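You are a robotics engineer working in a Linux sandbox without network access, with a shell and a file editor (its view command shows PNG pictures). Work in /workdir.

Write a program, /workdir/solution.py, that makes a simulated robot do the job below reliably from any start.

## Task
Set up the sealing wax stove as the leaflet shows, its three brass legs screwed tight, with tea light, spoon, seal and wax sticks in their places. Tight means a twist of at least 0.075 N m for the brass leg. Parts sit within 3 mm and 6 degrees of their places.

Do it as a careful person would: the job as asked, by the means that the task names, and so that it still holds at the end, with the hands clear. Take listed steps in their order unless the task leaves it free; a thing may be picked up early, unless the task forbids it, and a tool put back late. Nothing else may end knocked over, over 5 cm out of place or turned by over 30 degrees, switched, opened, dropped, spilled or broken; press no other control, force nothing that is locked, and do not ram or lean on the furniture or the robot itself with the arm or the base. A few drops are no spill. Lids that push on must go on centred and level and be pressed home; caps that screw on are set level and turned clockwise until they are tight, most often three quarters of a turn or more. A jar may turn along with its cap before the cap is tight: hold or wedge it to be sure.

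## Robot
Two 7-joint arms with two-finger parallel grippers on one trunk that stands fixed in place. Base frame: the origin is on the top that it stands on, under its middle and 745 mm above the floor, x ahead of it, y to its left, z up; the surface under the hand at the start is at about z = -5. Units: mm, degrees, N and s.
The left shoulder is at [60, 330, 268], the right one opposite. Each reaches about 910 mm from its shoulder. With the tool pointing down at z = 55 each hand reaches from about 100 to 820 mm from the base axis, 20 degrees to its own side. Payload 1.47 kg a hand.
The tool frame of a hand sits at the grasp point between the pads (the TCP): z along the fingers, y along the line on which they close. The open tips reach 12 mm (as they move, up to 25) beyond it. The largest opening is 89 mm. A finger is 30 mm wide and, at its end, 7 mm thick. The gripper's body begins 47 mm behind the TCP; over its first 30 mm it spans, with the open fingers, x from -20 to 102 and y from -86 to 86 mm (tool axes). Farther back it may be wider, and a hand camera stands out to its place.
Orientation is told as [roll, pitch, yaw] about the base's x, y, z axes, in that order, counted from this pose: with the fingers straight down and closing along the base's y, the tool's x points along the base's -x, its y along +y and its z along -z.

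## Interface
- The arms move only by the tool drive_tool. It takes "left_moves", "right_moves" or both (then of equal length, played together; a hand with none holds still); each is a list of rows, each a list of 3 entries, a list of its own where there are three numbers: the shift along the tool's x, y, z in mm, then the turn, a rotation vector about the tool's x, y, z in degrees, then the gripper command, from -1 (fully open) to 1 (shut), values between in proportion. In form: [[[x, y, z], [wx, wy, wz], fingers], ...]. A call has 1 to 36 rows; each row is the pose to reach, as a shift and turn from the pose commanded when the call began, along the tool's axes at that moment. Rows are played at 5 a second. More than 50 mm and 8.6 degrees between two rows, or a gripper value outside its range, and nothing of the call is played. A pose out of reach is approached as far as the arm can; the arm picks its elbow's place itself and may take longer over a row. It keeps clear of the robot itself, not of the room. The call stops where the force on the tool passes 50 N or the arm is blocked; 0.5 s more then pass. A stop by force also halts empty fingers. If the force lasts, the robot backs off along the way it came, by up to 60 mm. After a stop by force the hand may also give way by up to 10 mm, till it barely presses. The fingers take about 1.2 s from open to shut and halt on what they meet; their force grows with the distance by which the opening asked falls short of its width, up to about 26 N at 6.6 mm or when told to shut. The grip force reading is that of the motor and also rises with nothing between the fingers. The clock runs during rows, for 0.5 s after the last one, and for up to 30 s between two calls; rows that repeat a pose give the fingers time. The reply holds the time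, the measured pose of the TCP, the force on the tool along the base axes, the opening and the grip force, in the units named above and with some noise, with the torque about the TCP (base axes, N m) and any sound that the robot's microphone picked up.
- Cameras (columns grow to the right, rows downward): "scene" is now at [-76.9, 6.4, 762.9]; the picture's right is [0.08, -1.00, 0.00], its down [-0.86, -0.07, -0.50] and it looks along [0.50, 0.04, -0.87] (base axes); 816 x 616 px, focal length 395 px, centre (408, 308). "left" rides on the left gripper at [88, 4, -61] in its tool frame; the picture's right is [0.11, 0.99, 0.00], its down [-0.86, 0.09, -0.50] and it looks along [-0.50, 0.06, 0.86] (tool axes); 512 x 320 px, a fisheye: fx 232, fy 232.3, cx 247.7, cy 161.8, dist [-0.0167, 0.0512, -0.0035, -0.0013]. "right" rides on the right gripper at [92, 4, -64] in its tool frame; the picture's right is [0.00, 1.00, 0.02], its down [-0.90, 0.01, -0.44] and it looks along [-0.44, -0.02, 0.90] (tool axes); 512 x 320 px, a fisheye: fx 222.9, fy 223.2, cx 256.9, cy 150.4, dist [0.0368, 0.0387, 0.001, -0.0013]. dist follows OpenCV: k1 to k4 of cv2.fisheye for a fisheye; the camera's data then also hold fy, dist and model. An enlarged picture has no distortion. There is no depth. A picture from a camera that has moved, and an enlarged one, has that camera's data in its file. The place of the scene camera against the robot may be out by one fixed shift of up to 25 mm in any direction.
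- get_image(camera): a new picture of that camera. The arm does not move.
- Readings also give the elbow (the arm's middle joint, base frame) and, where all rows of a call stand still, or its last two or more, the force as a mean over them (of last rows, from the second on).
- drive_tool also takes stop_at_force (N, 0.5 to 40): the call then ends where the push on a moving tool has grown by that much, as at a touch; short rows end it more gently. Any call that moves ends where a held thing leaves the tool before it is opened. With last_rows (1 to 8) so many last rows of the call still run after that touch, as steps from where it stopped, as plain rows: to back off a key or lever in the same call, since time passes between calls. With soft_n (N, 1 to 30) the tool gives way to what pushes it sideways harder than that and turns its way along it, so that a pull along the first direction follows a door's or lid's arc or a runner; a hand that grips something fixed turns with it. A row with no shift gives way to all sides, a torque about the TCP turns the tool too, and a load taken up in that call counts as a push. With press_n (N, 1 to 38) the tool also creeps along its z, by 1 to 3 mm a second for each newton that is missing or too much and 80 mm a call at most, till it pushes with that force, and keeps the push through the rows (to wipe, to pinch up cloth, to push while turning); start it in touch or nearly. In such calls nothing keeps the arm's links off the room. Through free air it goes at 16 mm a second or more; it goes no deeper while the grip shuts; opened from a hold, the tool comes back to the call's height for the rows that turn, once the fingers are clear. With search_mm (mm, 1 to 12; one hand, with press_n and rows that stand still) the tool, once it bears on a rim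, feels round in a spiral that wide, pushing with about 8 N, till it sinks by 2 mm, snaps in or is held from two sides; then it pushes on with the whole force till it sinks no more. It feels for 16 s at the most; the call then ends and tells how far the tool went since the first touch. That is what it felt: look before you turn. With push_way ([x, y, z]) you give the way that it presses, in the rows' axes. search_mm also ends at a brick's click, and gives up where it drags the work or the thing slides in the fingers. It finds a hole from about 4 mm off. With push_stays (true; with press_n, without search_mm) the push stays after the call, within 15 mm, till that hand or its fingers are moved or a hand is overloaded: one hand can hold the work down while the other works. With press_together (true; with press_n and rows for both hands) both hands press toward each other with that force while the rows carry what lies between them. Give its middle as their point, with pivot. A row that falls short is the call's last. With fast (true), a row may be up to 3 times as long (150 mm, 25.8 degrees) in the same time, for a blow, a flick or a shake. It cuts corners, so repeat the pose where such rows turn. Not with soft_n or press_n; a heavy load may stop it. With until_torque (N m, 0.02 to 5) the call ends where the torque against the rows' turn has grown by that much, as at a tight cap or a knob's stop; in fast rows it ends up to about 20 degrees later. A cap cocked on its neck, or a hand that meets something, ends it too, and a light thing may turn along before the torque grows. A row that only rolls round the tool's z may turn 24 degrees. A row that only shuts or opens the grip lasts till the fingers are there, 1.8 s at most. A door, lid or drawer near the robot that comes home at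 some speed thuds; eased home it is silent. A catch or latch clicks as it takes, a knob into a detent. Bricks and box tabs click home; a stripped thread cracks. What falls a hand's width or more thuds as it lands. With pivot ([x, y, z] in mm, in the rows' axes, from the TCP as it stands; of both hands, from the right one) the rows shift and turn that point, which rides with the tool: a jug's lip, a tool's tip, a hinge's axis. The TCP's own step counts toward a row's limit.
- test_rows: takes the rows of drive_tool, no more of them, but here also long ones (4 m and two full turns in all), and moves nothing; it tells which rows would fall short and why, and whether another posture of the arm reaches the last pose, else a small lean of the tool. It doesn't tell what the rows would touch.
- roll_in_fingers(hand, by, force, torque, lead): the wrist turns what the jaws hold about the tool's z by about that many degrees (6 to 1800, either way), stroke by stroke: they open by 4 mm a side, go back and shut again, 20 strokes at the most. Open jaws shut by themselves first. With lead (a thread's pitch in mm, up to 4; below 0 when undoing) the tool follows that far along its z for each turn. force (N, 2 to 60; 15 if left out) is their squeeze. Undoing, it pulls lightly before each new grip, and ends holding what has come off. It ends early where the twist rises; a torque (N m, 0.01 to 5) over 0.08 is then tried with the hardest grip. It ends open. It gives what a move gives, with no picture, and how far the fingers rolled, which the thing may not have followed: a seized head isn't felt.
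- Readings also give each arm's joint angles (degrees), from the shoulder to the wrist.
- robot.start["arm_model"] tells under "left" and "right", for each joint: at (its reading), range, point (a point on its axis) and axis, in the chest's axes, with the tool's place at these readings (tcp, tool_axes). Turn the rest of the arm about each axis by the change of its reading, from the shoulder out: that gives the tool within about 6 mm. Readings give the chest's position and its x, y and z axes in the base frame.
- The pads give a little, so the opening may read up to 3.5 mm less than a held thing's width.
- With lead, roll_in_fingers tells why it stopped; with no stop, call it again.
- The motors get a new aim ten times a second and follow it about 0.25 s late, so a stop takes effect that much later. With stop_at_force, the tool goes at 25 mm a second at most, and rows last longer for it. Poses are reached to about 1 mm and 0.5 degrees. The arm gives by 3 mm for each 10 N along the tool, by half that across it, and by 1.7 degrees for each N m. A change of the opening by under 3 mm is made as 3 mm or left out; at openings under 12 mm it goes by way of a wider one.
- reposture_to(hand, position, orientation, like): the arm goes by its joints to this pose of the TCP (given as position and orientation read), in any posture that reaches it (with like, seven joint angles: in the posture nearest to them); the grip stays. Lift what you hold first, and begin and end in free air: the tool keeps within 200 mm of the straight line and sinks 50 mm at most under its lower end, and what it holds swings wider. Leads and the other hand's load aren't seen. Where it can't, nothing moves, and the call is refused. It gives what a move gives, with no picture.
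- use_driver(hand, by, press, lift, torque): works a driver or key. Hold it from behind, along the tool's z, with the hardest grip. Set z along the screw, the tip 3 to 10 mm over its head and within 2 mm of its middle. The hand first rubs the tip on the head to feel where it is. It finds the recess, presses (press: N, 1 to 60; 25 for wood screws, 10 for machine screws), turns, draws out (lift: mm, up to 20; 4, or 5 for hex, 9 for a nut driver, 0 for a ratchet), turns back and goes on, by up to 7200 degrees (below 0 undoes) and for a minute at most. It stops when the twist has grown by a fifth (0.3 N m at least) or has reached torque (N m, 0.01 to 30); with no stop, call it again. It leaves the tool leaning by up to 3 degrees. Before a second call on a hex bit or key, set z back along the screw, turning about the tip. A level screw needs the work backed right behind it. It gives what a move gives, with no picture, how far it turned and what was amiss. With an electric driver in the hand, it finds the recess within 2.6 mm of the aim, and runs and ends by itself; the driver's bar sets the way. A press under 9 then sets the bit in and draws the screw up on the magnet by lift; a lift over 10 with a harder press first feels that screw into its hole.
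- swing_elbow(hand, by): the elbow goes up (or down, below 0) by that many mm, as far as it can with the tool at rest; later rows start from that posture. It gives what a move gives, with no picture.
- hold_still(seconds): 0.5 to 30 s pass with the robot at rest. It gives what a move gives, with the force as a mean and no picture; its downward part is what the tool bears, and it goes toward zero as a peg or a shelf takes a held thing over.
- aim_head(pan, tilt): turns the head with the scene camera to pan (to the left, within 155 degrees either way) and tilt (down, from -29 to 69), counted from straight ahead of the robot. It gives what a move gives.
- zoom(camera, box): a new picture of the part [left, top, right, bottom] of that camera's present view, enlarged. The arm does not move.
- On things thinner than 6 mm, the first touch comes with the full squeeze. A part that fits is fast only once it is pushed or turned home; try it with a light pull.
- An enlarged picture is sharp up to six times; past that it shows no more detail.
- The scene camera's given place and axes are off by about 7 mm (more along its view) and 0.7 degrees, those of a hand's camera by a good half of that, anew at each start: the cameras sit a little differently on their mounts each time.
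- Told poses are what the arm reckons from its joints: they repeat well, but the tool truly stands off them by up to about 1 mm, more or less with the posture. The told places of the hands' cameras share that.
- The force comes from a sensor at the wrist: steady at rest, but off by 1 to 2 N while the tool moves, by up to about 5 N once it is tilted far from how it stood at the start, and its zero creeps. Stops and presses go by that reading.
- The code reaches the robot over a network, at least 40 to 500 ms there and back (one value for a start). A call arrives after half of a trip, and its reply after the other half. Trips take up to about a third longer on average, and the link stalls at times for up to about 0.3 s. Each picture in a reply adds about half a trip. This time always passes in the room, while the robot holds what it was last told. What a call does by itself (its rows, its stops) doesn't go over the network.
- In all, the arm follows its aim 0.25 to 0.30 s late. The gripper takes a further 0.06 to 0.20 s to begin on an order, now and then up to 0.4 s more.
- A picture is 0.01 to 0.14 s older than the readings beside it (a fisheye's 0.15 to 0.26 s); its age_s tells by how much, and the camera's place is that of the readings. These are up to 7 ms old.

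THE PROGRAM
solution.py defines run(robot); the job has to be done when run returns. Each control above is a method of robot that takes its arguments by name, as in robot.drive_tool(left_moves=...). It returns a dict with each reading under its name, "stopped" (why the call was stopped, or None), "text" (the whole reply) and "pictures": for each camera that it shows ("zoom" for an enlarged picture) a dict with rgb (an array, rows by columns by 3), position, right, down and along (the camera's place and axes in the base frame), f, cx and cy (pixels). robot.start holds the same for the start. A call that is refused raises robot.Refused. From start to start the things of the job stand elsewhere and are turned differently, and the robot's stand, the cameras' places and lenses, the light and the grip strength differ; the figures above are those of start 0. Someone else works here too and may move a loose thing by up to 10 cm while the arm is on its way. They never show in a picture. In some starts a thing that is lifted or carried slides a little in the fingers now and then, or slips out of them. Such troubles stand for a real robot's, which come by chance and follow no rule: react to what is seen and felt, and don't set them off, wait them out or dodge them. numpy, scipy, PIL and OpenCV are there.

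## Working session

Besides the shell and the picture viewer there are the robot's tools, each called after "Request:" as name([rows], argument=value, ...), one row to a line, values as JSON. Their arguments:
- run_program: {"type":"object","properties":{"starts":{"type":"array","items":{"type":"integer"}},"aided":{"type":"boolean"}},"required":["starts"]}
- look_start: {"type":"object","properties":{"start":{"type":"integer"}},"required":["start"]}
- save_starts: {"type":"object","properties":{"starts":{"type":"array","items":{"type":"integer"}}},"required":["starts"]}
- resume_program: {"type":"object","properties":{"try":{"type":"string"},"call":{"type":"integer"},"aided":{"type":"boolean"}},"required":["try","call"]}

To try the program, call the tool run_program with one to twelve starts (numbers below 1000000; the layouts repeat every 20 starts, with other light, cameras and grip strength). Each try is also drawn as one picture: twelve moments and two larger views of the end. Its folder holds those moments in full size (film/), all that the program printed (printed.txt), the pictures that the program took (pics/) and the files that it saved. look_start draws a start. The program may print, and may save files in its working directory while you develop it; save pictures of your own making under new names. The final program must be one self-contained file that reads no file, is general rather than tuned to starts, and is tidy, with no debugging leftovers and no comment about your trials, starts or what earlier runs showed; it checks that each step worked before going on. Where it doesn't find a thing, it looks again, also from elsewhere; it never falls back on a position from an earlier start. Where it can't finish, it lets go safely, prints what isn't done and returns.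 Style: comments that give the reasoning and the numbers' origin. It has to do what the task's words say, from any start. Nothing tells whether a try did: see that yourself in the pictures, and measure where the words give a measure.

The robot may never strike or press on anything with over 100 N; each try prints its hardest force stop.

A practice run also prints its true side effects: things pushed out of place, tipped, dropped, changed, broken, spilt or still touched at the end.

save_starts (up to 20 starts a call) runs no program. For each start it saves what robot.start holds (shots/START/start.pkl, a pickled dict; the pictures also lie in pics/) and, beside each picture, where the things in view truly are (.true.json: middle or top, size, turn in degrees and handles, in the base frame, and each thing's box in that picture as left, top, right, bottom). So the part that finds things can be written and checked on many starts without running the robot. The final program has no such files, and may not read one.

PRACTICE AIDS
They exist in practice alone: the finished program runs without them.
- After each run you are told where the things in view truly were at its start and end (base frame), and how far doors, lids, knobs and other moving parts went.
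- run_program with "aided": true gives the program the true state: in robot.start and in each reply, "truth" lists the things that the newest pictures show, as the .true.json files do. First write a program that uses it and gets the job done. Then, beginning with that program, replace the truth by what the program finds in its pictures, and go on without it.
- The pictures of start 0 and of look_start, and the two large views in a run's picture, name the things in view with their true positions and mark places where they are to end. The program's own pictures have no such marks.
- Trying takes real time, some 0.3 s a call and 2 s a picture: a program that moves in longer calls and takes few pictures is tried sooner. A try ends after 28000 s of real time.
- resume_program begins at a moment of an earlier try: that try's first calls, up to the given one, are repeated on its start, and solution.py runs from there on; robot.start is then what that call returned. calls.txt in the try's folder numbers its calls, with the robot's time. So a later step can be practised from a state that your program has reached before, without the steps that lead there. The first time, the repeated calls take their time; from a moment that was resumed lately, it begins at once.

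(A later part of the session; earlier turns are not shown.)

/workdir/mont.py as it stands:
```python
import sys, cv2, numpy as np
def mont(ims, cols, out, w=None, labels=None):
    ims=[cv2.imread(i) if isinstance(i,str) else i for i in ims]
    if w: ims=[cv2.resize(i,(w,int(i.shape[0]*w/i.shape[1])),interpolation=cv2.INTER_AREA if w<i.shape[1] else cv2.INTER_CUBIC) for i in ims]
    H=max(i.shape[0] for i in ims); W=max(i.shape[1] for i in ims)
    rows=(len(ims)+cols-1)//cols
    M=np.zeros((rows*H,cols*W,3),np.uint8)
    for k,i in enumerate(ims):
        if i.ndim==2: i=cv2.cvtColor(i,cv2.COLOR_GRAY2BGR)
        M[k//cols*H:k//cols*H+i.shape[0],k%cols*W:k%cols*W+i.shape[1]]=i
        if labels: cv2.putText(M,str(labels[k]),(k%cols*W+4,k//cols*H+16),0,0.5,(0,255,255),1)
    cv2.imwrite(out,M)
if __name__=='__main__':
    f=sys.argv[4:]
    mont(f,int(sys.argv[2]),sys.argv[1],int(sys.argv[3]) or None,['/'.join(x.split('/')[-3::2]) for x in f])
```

```bash
cd /workdir; cat src/bench.py exp/hooks.py show.py dev.py
```

```text
class Bench:
    """The robot at its bench: what it knows of the things there, and how it looks for them."""

    def __init__(self, robot):
        self.robot, self.readings = robot, dict(robot.start)
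        self.arms = [Arm(self, "left"), Arm(self, "right")]
        self.camera = Camera("scene", robot.start["pictures"]["scene"])
        self.things = []

    def call(self, name, **arguments):
        try:
            reply = getattr(self.robot, name)(**arguments)
        except self.robot.Refused as refusal:
            note("REFUSED", name, refusal)  # DEV
            raise Trouble(str(refusal)) from None
        self.readings.update(reply)
        trace(self, name, arguments, reply)  # DEV
        return reply

    def lay_out(self, frame, scale):
        self.base, self.board = Base("base", scale), Board("board", scale)
        self.base.pose = self.board.pose = frame
        board, base = self.board.solids(), self.base.solids()
        self.floors = [board[0], board[-1], base[0]]
        self.fixed = MAST + FEET + walls(frame @ pose((0, 20 * scale, -22 * scale))) + board + base

    def on_base(self, points):
        """Points of the base's frame, at the kit's scale, in the robot's."""
        return apply(self.base.pose, np.multiply(points, self.base.scale))

    def solids(self, but=None):
        """All that the hand must keep off. Until the parts are known, that is a layer as tall as the tallest."""
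        if not self.things:
            return self.fixed + [Solid(self.base.pose, (-600, -400, -40), (600, 200, 60))]
        return self.fixed + [solid for thing in self.known(but) for solid in thing.solids()]

    def known(self, but=None):
        return [thing for thing in self.things if thing.pose is not None and thing is not but]

    def look(self, arm, centre, radius):
        """An enlarged view of a ball, by an arm's camera or, with None, by the scene camera."""
        if arm:
            arm.call("hold_still", seconds=0.5)  # a picture is up to a quarter second older than the readings
        camera = arm.camera if arm else self.camera
        told = arm.measured() @ arm.bracket if arm else camera_pose(camera.lens)
        reply = self.call("zoom", camera=camera.name, box=camera.box(told, centre, radius))
        return View(reply["pictures"]["zoom"], camera, np.concatenate([each.spheres() for each in self.arms]))

    def rest(self):
        """Both arms out of the way; where one blocks the other's way, the other goes first."""
        left, right = self.arms
        try:
            right.rest()
        except Trouble:
            left.rest()
            right.rest()
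        left.rest()

    def hover(self, points, unlike=(), distance=205, arms=None, but=None):
        """Bring a hand's camera to where it sees the points, from another side than the views in unlike."""
        centre, solids, blinds = points.mean(0), self.solids(), self.solids(but)
        options = []
        for arm in arms or self.arms:
            shape, now = arm.shape(), arm.measured()
            away = unit((centre - arm.chain.point[0]) * [1, 1, 0])
            for yaw, farther, lean in product(range(0, 360, 30), (0, 60, 130), (0, -18, 18)):
                axes = rot(Z, yaw) @ DOWN @ rot(Y, lean)
                eye = centre - axes @ arm.bracket[:3, 2] * (distance + farther)
                tool = pose(eye - axes @ arm.bracket[:3, 3], axes)
                if gaps(carried(tool, shape), solids).min() < TRAVEL_MARGIN:
                    continue
                cost = (0.15 * farther + 0.6 * abs(lean) + 0.05 * (centre - arm.chain.point[0]) @ away
                        + 0.02 * np.linalg.norm((tool - now)[:3, 3]) + 2 * np.linalg.norm((tool - now)[:3, :3])
                        + 80 * (1 - in_sight(eye, points, np.zeros((0, 4)), blinds).mean())
                        + sum(250 * max(0, unit(eye - centre) @ unit(view.eye - centre) - 0.75) for view in unlike))
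                options.append((cost, arm, [tool]))
        choice = cheapest(options, lambda arm, way: arm.posture_for(way, arm.shape(), solids))
        if not choice:
            raise Trouble("no hand can look there")
        _, q, arm, way = choice
        arm.other.rest()
        arm.travel(q, way[0])
        return arm

    def set_up(self):
        """Find the base, calibrate the three cameras on it, and find the parts."""
        view = View(self.camera.lens, self.camera)
        self.lay_out(spot_base(view, rough_base(view)), USUAL_SCALE)
        self.rest()
        scene = [self.look(None, self.on_base((0, 0, 0)), radius) for radius in (330, 150)]
        self.lay_out(spot_base(scene[0], rough_base(scene[0])), USUAL_SCALE)
        views = []
        for arm in self.arms:
            # Over both ends of the base, or a camera's twist could not be told from the base's.
            for x, distance in ((-70, 205), (70, 205), (0, 270), (0, 205)):
                own = [view for view in views if view.camera is arm.camera]
                self.hover(self.on_base([(x, 0, 0)]), own, distance, [arm])
                views.append(self.look(arm, self.on_base((0, 0, 0)), 135))
        self.lay_out(*calibrate(views, scene, self.base.pose))
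        note("calib", self.base.pose[:3, 3], self.base.scale)  # DEV
        self.things = unpack(self.base)
        self.survey()
        top = np.mean([self.feel_base(arm) for arm in self.arms])
        self.lay_out(*calibrate(views, scene, self.base.pose, top))
        note("calib", self.base.pose[:3, 3], self.base.scale)  # DEV
        self.things = unpack(self.base)
        self.survey()
        self.sweep()

    def feel_base(self, arm):
        """The height of the base's top, by a light touch of the finger tips on a bare corner of it."""
        opening, solids = 14.0, self.solids()
        shape, options = hand_spheres(opening), []
        for place, yaw in product(((-80, -34, 0), (-80, 34, 0), (5, -34, 0), (5, 34, 0)), (0, 180)):
            tool = pose(self.on_base(place) + Z * tip_reach(opening), self.base.pose[:3, :3] @ rot(Z, yaw) @ DOWN)
            room = gaps(carried(shifted(tool, 12 * Z), shape), solids).min()
            options += [(40 - 3 * room, arm, [shifted(tool, 95 * Z), tool])] * int(room > 4)
        choice = cheapest(options, lambda _, way: arm.posture_for(way, shape, solids))
        if not choice:
            raise Trouble("no room to touch the base")
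        _, q, _, (above, tool) = choice
        arm.other.rest()
        arm.travel(q, above)
        arm.drive(opening=opening)
        arm.drive(shifted(tool, 13 * Z), step=10)
        if not arm.touch(shifted(tool, -12 * Z)):
            raise Trouble("the base is not where it was seen")
        top = arm.measured()[2, 3] - tip_reach(arm.opening)
        note("felt", arm.hand, top)  # DEV
        arm.drive(above)
        arm.drive(opening=WIDE)
        return top

    def lost(self):
        return [thing for thing in self.things if thing.pose is None and all(a.held is not thing for a in self.arms)]

    def taken(self, thing, view, at):
        """Whether what shows at this pose is some other, known part."""
        middle = view.project(apply(at, thing.middle)).tolist()
        for other in self.known(thing):
            if {material for material, _ in other.pieces} & {thing.pieces[0][0]}:
                hull = cv2.convexHull(view.project(apply(other.pose, other.points)).astype(np.float32))
                if cv2.pointPolygonTest(hull, middle, False) > 0:
                    return True
        return False

    def pick_out(self, views):
        """Give each lost part its best pose in these views, the clearest sightings first."""
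        kinds = {thing.name: thing for thing in self.lost()}.values()
        sightings = [(rating - kind.sure, kind.name, view, at) for kind in kinds for view in views
                     for rating, at in search(kind, view, self.floors, self.solids(), 3 if type(kind) is Leg else 1)]
        for margin, name, view, at in sorted(sightings, key=first, reverse=True):
            thing = next((thing for thing in self.lost() if thing.name == name), None)
            if thing and margin > 0.05 and not self.taken(thing, view, at):
                if all(np.linalg.norm(apply(at, thing.middle) - place) > 12 for place in thing.not_at):
                    thing.pose = at
                    judge(self, "found", thing, [view], at, margin + thing.sure)  # DEV

    def survey(self):
        """Look for the lost parts with the scene camera, over the board and the bench round it."""
        self.rest()
        self.pick_out([self.look(None, self.on_base((x, y, 0)), 155) for x in (-310, 0, 310) for y in (-170, 70)])

    def sweep(self):
        """Look for parts that are still lost with the hands' cameras, first where the scene camera cannot see."""
        grid = np.array(list(product(range(-520, 521, 40), range(-380, 161, 40), [-15])))
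        points, spheres = self.on_base(grid), np.concatenate([arm.spheres() for arm in self.arms])
        hidden = ~in_sight(camera_pose(self.camera.lens)[:3, 3], points, spheres + [0, 0, 0, 15], self.solids())
        off_board = np.maximum(self.floors[0].distance(points), 0)
        odds = (0.15 + hidden) * np.exp(-off_board / 70) * (points[:, 0] > 0) * (off_board < 200)
        close = np.linalg.norm(points[:, None] - points, axis=-1) < 100
        for _ in range(24):
            if not self.lost() or not odds.any():
                break
            best = ((close @ odds) * (odds > 0)).argmax()
            try:
                view = self.look(self.hover(points[close[best] & (odds > 0)], distance=290), points[best], 150)
                odds[view.sees(points, self.solids()) & view.inside(view.project(points), 70)] = 0
                self.pick_out([view])
            except Trouble:
                odds[close[best]] *= 0.3
            odds[best] = 0

    def check_others(self, but):
        """Notice from one scene picture whether any other loose part has left its place, and find it again."""
        view = self.look(None, self.on_base((0, -40, 0)), 330)
        for thing in self.known(but):
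            solids = self.solids(thing)
            if not thing.done and view.sees(carried(thing.pose, thing.spheres())[:, :3], solids).mean() > 0.8:
                if rating_of(thing, [view], thing.pose, solids, 3) < 0.6 * thing.sure:
                    note("gone", thing.name)  # DEV
                    thing.pose = None
                    self.survey()

    def locate(self, thing):
        """Measure a part's pose, and its neighbours', from two close views."""
        for _ in range(5):
            if thing.pose is None:
                self.survey()
                self.sweep()
            if thing.pose is None:
                thing.not_at = []
                raise Trouble(f"the {thing.name} is nowhere to be seen")
            solids, points = self.solids(thing), carried(thing.pose, thing.spheres())[:, :3]
            views = []
            for _ in range(2):
                arm = self.hover(points, views, but=thing)
                views.append(self.look(arm, thing.centre, thing.radius + 45))
            found = [triangulate(thing, pair, at, self.floors, solids) for pair in (views, views[::-1])
                     for _, at in search(thing, pair[0], self.floors, solids, 1)]
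            found.append(triangulate(thing, views, thing.pose, self.floors, solids))
            found = [(rating, at) for rating, at in found if not self.taken(thing, views[1], at)
                     and thing.plausible(views[1], at) and rating_of(thing, views[1:], at, solids) > 0.7 * thing.sure]
            rating, at = max(found, key=first, default=(0, thing.pose))
            judge(self, "locate", thing, views, at, rating)  # DEV
            if rating < thing.sure:
                thing.not_at.append(thing.centre)
                thing.pose = None
                self.pick_out([self.look(arm, points.mean(0), 150)])
                continue
            moved, thing.pose = apart(thing, at, thing.pose)[0], at
            if moved > 35:  # it lies at the border of these views
                continue
            for other in self.known(thing):
                if not other.done and np.linalg.norm(other.centre - thing.centre) < thing.radius + 40:
                    rating, at = triangulate(other, views, other.pose, self.floors, self.solids(other))
                    if rating > other.sure and not self.taken(other, views[1], at):
                        other.pose = at
            return
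        raise Trouble(f"the {thing.name} does not show clearly")


def cheapest(options, posture_for):
    """(cost, q, arm, way, ...) for the best of the options (cost, arm, way, ...) that its arm has a posture for."""
    found = []
    for cost, arm, way, *more in sorted(options, key=first)[:150]:
        if len(found) > 7 or found and cost > min(map(first, found)) - 2:
            break
        posture = posture_for(arm, way)
        if posture:
            found.append((cost + 0.2 * posture[0], posture[1], arm, way, *more))
    return min(found, key=first, default=None)


def unpack(base):
    """The parts in the leaflet's order, each with its seat on the base."""
    s = base.scale
    kit = [(Leg("brass leg", s), STOVE_PLACE + place) for place in LEG_PLACES] + [
        (TeaLight("tea light", s), STOVE_PLACE - 8 * Z),
        (Ring("stove ring", s), STOVE_PLACE + 45 * Z),  # on the legs' shoulders
        (Spoon("spoon", s), STOVE_PLACE + 44 * Z),  # its flange on the ring, its handle in the fork
        (Seal("seal", s), SEAL_PLACE - Seal.entry * Z),
        (Stick("red", s), STICK_PLACES[0] - Stick.entry * Z),
        (Stick("blue", s), STICK_PLACES[1] - Stick.entry * Z),
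    ]
    for thing, place in kit:
        thing.seat = base.pose @ pose(place * s)
    return [thing for thing, _ in kit]


import pickle,time
np.set_printoptions(precision=2,suppress=True,linewidth=220)
LOG=open('log.txt','w'); SHOTS=[]; KEEP=[]; STATE=dict(n=0,truth={},t0=time.process_time())
def note(*a): print('#%d'%STATE['n'],*['%.2f'%v if isinstance(v,float) else v for v in a],file=LOG,flush=True)
def trace(b,name,kw,r):
    STATE['n']+=1
    if r.get('truth') and name=='zoom': STATE['truth']=r['truth']+[t for t in STATE['truth'] if t['name'] not in {u['name'] for u in r['truth']}]
    h=kw.get('hand') or ('left' if 'left_moves' in kw else 'right' if 'right_moves' in kw else None)
    extra=[l[:150] for l in r['text'].split('\n') if not l.startswith(('left_','right_','chest','head pan','time_s')) and 'joints allow' not in l]
    if h and 'time_s' in r:
        print('   ',STATE['n'],name[:5],h[0],r['time_s'],r[h+'_position'],r[h+'_orientation'],'F',r[h+'_force'],r[h+'_torque'],'w',r[h+'_grip_width'],r[h+'_gripper_force'],'q7',r[h+'_joint angles'][6],'dq %.0f'%np.abs(np.array(r[h+'_joint angles'])-kw['like']).max() if 'like' in kw else '',extra or '','S' if r['stopped'] else '',file=LOG,flush=True)
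    elif name=='hold_still' and any('ound' in l or 'heard' in l for l in extra): print('   ',STATE['n'],extra,file=LOG,flush=True)
def judge(b,tag,t,views,at,rating):
    c=apply(at,Z*8*t.scale if isinstance(t,TeaLight) else t.middle)
    T=[u for u in STATE['truth'] if t.name.split()[0] in u['name'] and t.name.split()[-1] in u['name']]
    e=min(T,key=lambda u:np.linalg.norm(c-u['centre'])) if T else None
    note(f'[{len(SHOTS)}]',tag,t.name,float(rating),c.round(1),'tilt %.1f'%np.degrees(np.arccos(np.clip(at[2,2],-1,1))),*(('err',(c-e['centre']).round(1),'tt',e['tilt']) if e else ()))
    row=[]; solids=b.solids(t)
    for v in views:
        p,_,_=outline(t,v,at,110); p=apply(at,p); ok=v.sees(p,solids); px=v.project(p); w=300
        m=(px.min(0)+px.max(0))/2; k=w/2/(np.ptp(px,axis=0).max()*.8)
        im=cv2.warpAffine((255*(v.rgb[:,:,::-1]/255)**.7).astype('u1'),np.array([[k,0,w/2-k*m[0]],[0,k,w/2-k*m[1]]]),(w,w),flags=cv2.INTER_CUBIC)
        for q,o in zip((px-m)*k+w/2,ok): cv2.circle(im,(int(round(q[0])),int(round(q[1]))),1,(255,255,0) if o else (255,0,255),-1)
        cv2.putText(im,f'{len(SHOTS)} {tag} {rating:.2f}',(3,14),0,.5,(0,255,255)); row.append(cv2.imencode('.jpg',im)[1])
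    SHOTS.append((tag+' '+t.name,row))
    KEEP.append(dict(tag=tag,i=b.things.index(t),at=at,poses=[u.pose for u in b.things],done=[u.done for u in b.things],base=b.base.pose,s=t.scale,truth=e,grips=[a.grip for a in b.arms],readings={k:v for k,v in b.readings.items() if k.startswith(('left_','right_'))},
        views=[dict(png=cv2.imencode('.jpg',v.rgb,[1,98,cv2.IMWRITE_JPEG_SAMPLING_FACTOR,cv2.IMWRITE_JPEG_SAMPLING_FACTOR_444])[1],told=v.told,f=v.f,centre=v.centre,arms=v.arms.astype('f4'),cam=(v.camera.name,v.camera.mount,v.camera.white)) for v in views if tag!='found']))
def finish(b):
    note('END',[t.done for t in b.things],'cpu',time.process_time()-STATE['t0'])
    pickle.dump(SHOTS,open('shots.pkl','wb')); pickle.dump(KEEP,open('keep.pkl','wb'))
import pickle,sys,re,glob,cv2
from mont import mont
ims=[]
for r in sys.argv[1].split(','):
    S=pickle.load(open(sorted(glob.glob(f'runs/*_start{r}'))[-1]+'/shots.pkl','rb'))
    ims+=[cv2.imdecode(j,1) for i,(t,row) in enumerate(S) if re.search(sys.argv[2],f'[{i}] {t}') for j in row]
c=int(sys.argv[3]) if len(sys.argv)>3 else 6
mont(ims[:48],c,'pics/m.png',min(300,1600//c))
import os; os.environ["OMP_NUM_THREADS"]=os.environ["OPENBLAS_NUM_THREADS"]="1"
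import os
for f in 'kin body room arm view parts calib bench job'.split():
    if os.path.exists(f'src/{f}.py'): exec(compile(open(f'src/{f}.py').read(),f'src/{f}.py','exec'))
import pickle,glob,re,sys,time
from mont import mont
np.set_printoptions(precision=2,suppress=True,linewidth=190)
def load(n): return pickle.load(open(glob.glob(f'runs/00[678]_start{100+n}/data.pkl')[0],'rb'))
def truth(d): return {t['name']:t for t in d['start']['truth']}
def dots(im,px,col=(0,0,255),k=1,r=None):
    for p in np.reshape(px,(-1,2)):
        if np.abs(p).max()<5000: cv2.circle(im,(int(round((p[0]+.5)*k-.5)),int(round((p[1]+.5)*k-.5))),(0 if k==1 else 1) if r is None else r,col,-1)
    return im
def bgr(v): return (255*(v.rgb[:,:,::-1]/255)**.7).astype('u1').copy()
CAL=pickle.load(open('calib.pkl','rb'))
def views(n,d=None):
    d=d or load(n); c=CAL[n]; cams={k:Camera(k,d['start']['pictures'][k]) for k in c['M']}
    for k in cams: cams[k].mount=c['M'][k]; cams[k].white=c['W'][k]
    ch={h:Chain(d['start'],h) for h in('left','right')}; V=[]
    for p in d['pics']:
        r=p['readings']
        sp=np.concatenate([np.r_[arm_spheres(ch[h],np.array(r[h+'_joint angles'])),carried(pose(r[h+'_position'],axes_of(r[h+'_orientation'])),hand_spheres(r[h+'_grip_width']))] for h in ch])
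        v=View(p['pic'],cams[p['cam']],sp); v.tag=p['tag']; v.cam=p['cam']; v.truth=p['truth']; V.append(v)
    return d,c,V
def kit(s): return {'brass leg':Leg('leg',s),'tea light':TeaLight('tea',s),'wooden stove ring':Ring('ring',s),'melting spoon':Spoon('spoon',s),'seal stamp':Seal('seal',s),'red wax stick':Stick('red',s),'blue wax stick':Stick('blue',s)}
def fixed(c):
    b=Base('base',c['s']); b.pose=c['F']; o=Board('board',c['s']); o.pose=c['F']
    return b,o,[o.solids()[0],o.solids()[-1],b.solids()[0]],MAST+FEET+walls(c['F']@pose([0,20*c['s'],-22*c['s']]))+b.solids()+o.solids()
def draw(t,v,at,solids=(),w=300):
    p,_,_=outline(t,v,at,110); p=apply(at,p); ok=v.sees(p,solids); px=v.project(p)
    c=(px.min(0)+px.max(0))/2; h=np.ptp(px,axis=0).max()*.65; k=w/2/h
    im=cv2.warpAffine(bgr(v),np.array([[k,0,w/2-k*c[0]],[0,k,w/2-k*c[1]]]),(w,w),flags=cv2.INTER_CUBIC)
    q=(px-c)*k+w/2; dots(im,q[ok],(255,255,0),r=1); dots(im,q[~ok],(255,0,255),r=1); return im
def mid(t): return Z*8*t.scale if isinstance(t,TeaLight) else t.middle
def resid(t,v,at,solids):
    p,n,m=outline(t,v,at,300); w=apply(at,p); px=v.project(w); k=v.f/((w-v.eye)@v.pose[:3,2])
    e,val=v.edges(px,n,m,1.2*k.mean()); ok=(val>.3)&v.sees(w,solids)
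    return np.c_[p/t.scale,-((e-px)*n).sum(1)/k][ok]
```

```bash
cd /workdir; python show.py 113 '\[(23|24|27|33|41|44|55|65|67|72|82|105)\]' 6; grep -n ' S$' runs/013_start113/log.txt | cut -c1-420 | grep -v 'stop_at\|grown' | head -30
```

```text
35:    49 drive l 108.7 [329.8, -61.8, 49.8] [-0.1, -0.1, -89.5] F [-0.1, 0.1, 0.7] [0.01, -0.03, -0.01] w 14.9 0.1 q7 151.4  ["stopped in row 14 (left hand): the force on the tool changed by as much as was asked; the commanded pose now lies on the row's line, as far along as t"] S
36:    50 drive l 110.1 [329.9, -61.6, 49.8] [-0.1, 0.0, -89.5] F [-0.6, 0.5, 0.7] [-0.02, -0.03, 0.0] w 14.3 0.0 q7 151.3  ["stopped in row 4 (left hand): the force on the tool changed by as much as was asked; the commanded pose now lies on the row's line, as far along as th"] S
46:    59 drive r 133.0 [261.2, 23.1, 50.2] [0.0, -0.1, -89.6] F [0.0, -0.3, 0.4] [0.02, 0.04, 0.0] w 14.9 0.0 q7 -27.5  ["stopped in row 13 (right hand): the force on the tool changed by as much as was asked; the commanded pose now lies on the row's line, as far along as "] S
47:    60 drive r 134.2 [261.3, 23.1, 50.1] [0.0, -0.1, -89.6] F [0.2, -0.2, 0.4] [0.01, 0.03, 0.0] w 14.9 0.1 q7 -27.5  ["stopped in row 3 (right hand): the force on the tool changed by as much as was asked; the commanded pose now lies on the row's line, as far along as t"] S
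87:    98 drive l 251.6 [384.4, 207.7, 37.4] [0.9, 75.8, 60.9] F [-0.3, 0.2, 0.8] [-0.04, -0.05, 0.14] w 14.9 24.8 q7 -163.6  ["stopped in row 7 (left hand): the force on the tool changed by as much as was asked; the commanded pose now lies on the row's line, as far along as th"] S
88:    99 drive l 252.8 [384.2, 207.8, 37.4] [-0.8, 75.8, 59.3] F [-0.2, 0.3, 0.4] [-0.05, -0.03, 0.13] w 14.9 25.2 q7 -163.9  ["stopped in row 3 (left hand): the force on the tool changed by as much as was asked; the commanded pose now lies on the row's line, as far along as th"] S
137:    143 drive l 319.1 [295.0, 26.2, 72.9] [-0.2, 0.4, -179.3] F [-0.3, 0.2, 0.6] [0.0, -0.02, 0.02] w 14.9 25.2 q7 53.8  ["stopped in row 12 (left hand): the force on the tool changed by as much as was asked; the commanded pose now lies on the row's line, as far along as t"] S
138:    144 drive l 320.3 [295.0, 26.2, 72.9] [-0.2, 0.4, -179.3] F [-0.1, 0.2, 0.6] [-0.01, -0.02, 0.01] w 14.9 25.0 q7 53.8  ["stopped in row 3 (left hand): the force on the tool changed by as much as was asked; the commanded pose now lies on the row's line, as far along as th"] S
140:    145 roll_ l 389.1 [294.6, 27.0, 68.9] [-0.3, 0.3, 81.4] F [0.0, 0.1, 0.1] [0.01, -0.02, 0.01] w 23.5 0.0 q7 -46.2  ['fingers rolled: 1032.0', 'strokes: 8', 'stopped: the twist at the wrist rose to the torque asked for'] S
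184:    194 drive l 484.6 [384.6, 207.5, 30.0] [0.2, 76.0, 60.2] F [-0.4, 0.3, 0.6] [-0.05, -0.04, 0.14] w 14.9 25.1 q7 -165.4  ["stopped in row 6 (left hand): the force on the tool changed by as much as was asked; the commanded pose now lies on the row's line, as far along as th"] S
185:    195 drive l 485.9 [384.6, 207.6, 29.9] [0.1, 76.2, 60.0] F [-0.3, 0.2, 0.6] [-0.05, -0.05, 0.15] w 14.9 25.6 q7 -165.5  ["stopped in row 3 (left hand): the force on the tool changed by as much as was asked; the commanded pose now lies on the row's line, as far along as th"] S
230:    237 drive l 556.1 [324.5, -25.5, 72.7] [0.1, 0.6, -179.7] F [0.5, -0.8, -2.5] [0.05, -0.03, 0.01] w 14.9 25.3 q7 58.6  ["stopped in row 10 (left hand): the force on the tool changed by as much as was asked; the commanded pose now lies on the row's line, as far along as t"] S
231:    238 drive l 557.2 [324.6, -25.6, 72.7] [0.0, 0.5, -179.6] F [-0.4, 0.6, 0.0] [0.03, -0.02, 0.01] w 14.9 25.6 q7 58.7  ["stopped in row 3 (left hand): the force on the tool changed by as much as was asked; the commanded pose now lies on the row's line, as far along as th"] S
233:    239 roll_ l 628.0 [324.4, -25.4, 71.3] [-0.2, -0.3, 80.0] F [0.0, -0.1, -0.1] [0.03, -0.01, 0.01] w 22.7 0.0 q7 -37.6  ['fingers rolled: 1047.0', 'strokes: 8', 'stopped: the twist at the wrist rose to the torque asked for'] S
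455:    463 drive r 1181.2 [182.4, -71.8, 39.7] [0.1, -45.2, -55.2] F [0.9, 0.4, 0.3] [-0.15, 0.05, -0.09] w 14.9 25.1 q7 -16.2  ["stopped in row 7 (right hand): the force on the tool changed by as much as was asked; the commanded pose now lies on the row's line, as far along as t"] S
456:    464 drive r 1182.4 [182.3, -71.7, 39.6] [-0.2, -45.3, -54.9] F [0.6, 0.6, 0.2] [-0.13, 0.06, -0.08] w 14.9 24.8 q7 -16.4  ["stopped in row 3 (right hand): the force on the tool changed by as much as was asked; the commanded pose now lies on the row's line, as far along as t"] S
498:    503 drive r 1246.7 [284.9, -26.4, 75.9] [-2.6, -29.0, -178.5] F [1.0, 0.0, 0.7] [-0.09, 0.07, 0.03] w 14.9 24.9 q7 25.7  ["stopped in row 8 (right hand): the force on the tool changed by as much as was asked; the commanded pose now lies on the row's line, as far along as t"] S
499:    504 drive r 1247.9 [284.7, -26.3, 76.1] [-2.6, -29.0, -178.4] F [1.2, 0.4, 0.4] [-0.08, 0.04, 0.02] w 14.9 25.2 q7 25.7  ["stopped in row 3 (right hand): the force on the tool changed by as much as was asked; the commanded pose now lies on the row's line, as far along as t"] S
501:    505 drive r 1252.5 [286.2, -27.5, 70.8] [-2.8, -29.1, -178.8] F [1.5, 0.6, 0.9] [-0.05, 0.03, 0.01] w 14.9 25.4 q7 25.3  ['the right tool went since the first touch: [1.6, -1.3, -5.3]', 'stopped in row 3 (right hand): it sank and bears again, or is held from two sides; the commanded pose is now the measured one'] S
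503:    506 roll_ r 1265.5 [286.1, -27.7, 70.6] [12.3, -26.5, 149.4] F [1.0, 0.2, 0.7] [-0.04, 0.06, 0.01] w 22.7 0.1 q7 53.1  ['fingers rolled: 10.0', 'strokes: 2', 'stopped: the twist at the wrist rose to the torque asked for'] S
511:    514 drive r 1274.7 [285.4, -27.0, 70.9] [25.8, -13.2, 112.1] F [0.3, 1.1, 0.7] [0.01, 0.11, -0.03] w 14.9 25.0 q7 90.7  ['stopped in row 3 (right hand): the torque grew by the amount asked; the commanded pose is now the measured one'] S
512:    515 drive r 1275.8 [285.0, -26.4, 70.8] [26.1, -11.9, 110.6] F [0.4, 0.4, 0.9] [-0.11, 0.05, 0.04] w 14.9 24.8 q7 93.3  ['stopped in row 3 (right hand): the torque grew by the amount asked; the commanded pose is now the measured one'] S
513:    516 drive r 1276.8 [284.7, -25.9, 70.7] [26.4, -10.6, 109.0] F [0.6, 1.6, 0.4] [-0.03, 0.13, 0.0] w 14.9 25.2 q7 95.7  ['stopped in row 2 (right hand): the torque grew by the amount asked; the commanded pose is now the measured one'] S
570:    570 drive r 1365.0 [285.7, -25.9, 76.5] [-1.3, -32.2, -179.0] F [1.4, 0.4, 0.2] [-0.05, 0.05, 0.01] w 14.9 25.2 q7 25.2  ["stopped in row 7 (right hand): the force on the tool changed by as much as was asked; the commanded pose now lies on the row's line, as far along as t"] S
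571:    571 drive r 1366.2 [285.6, -25.9, 76.5] [-1.3, -32.2, -179.0] F [1.5, 0.0, 0.5] [-0.04, 0.06, 0.0] w 14.9 25.1 q7 25.3  ["stopped in row 3 (right hand): the force on the tool changed by as much as was asked; the commanded pose now lies on the row's line, as far along as t"] S
573:    572 drive r 1372.9 [288.0, -25.6, 70.3] [-1.3, -32.6, -177.5] F [1.8, 0.8, 1.2] [-0.08, 0.03, 0.02] w 14.9 24.8 q7 24.0  ['the right tool went since the first touch: [2.7, 0.0, -6.3]', 'stopped in row 3 (right hand): it sank and bears again, or is held from two sides; the commanded pose is now the measured one'] S
575:    573 roll_ r 1384.6 [288.3, -25.3, 70.2] [3.6, -32.6, 173.4] F [0.9, 0.4, 0.6] [-0.06, 0.03, 0.01] w 22.7 0.1 q7 31.5  ['fingers rolled: 1.0', 'strokes: 2', 'stopped: the twist at the wrist rose to the torque asked for'] S
584:    582 drive r 1395.0 [288.2, -25.3, 70.2] [26.7, -19.6, 123.6] F [0.5, 0.9, 0.9] [-0.1, 0.07, 0.07] w 14.9 24.6 q7 76.8  ['stopped in row 2 (right hand): the torque grew by the amount asked; the commanded pose is now the measured one'] S
585:    583 drive r 1396.1 [288.0, -24.9, 70.4] [27.6, -18.1, 121.9] F [0.3, 0.5, 0.9] [-0.03, 0.05, 0.01] w 14.9 24.7 q7 79.4  ['stopped in row 3 (right hand): the torque grew by the amount asked; the commanded pose is now the measured one'] S
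615:    622 drive l 1459.5 [289.7, -15.1, 113.1] [-0.1, 0.0, -134.6] F [0.3, 0.1, -0.4] [-0.03, 0.05, -0.02] w 37.3 23.1 q7 101.7  ["stopped in row 6 (left hand): the force on the tool changed by as much as was asked; the commanded pose now lies on the row's line, as far along as th"] S
```

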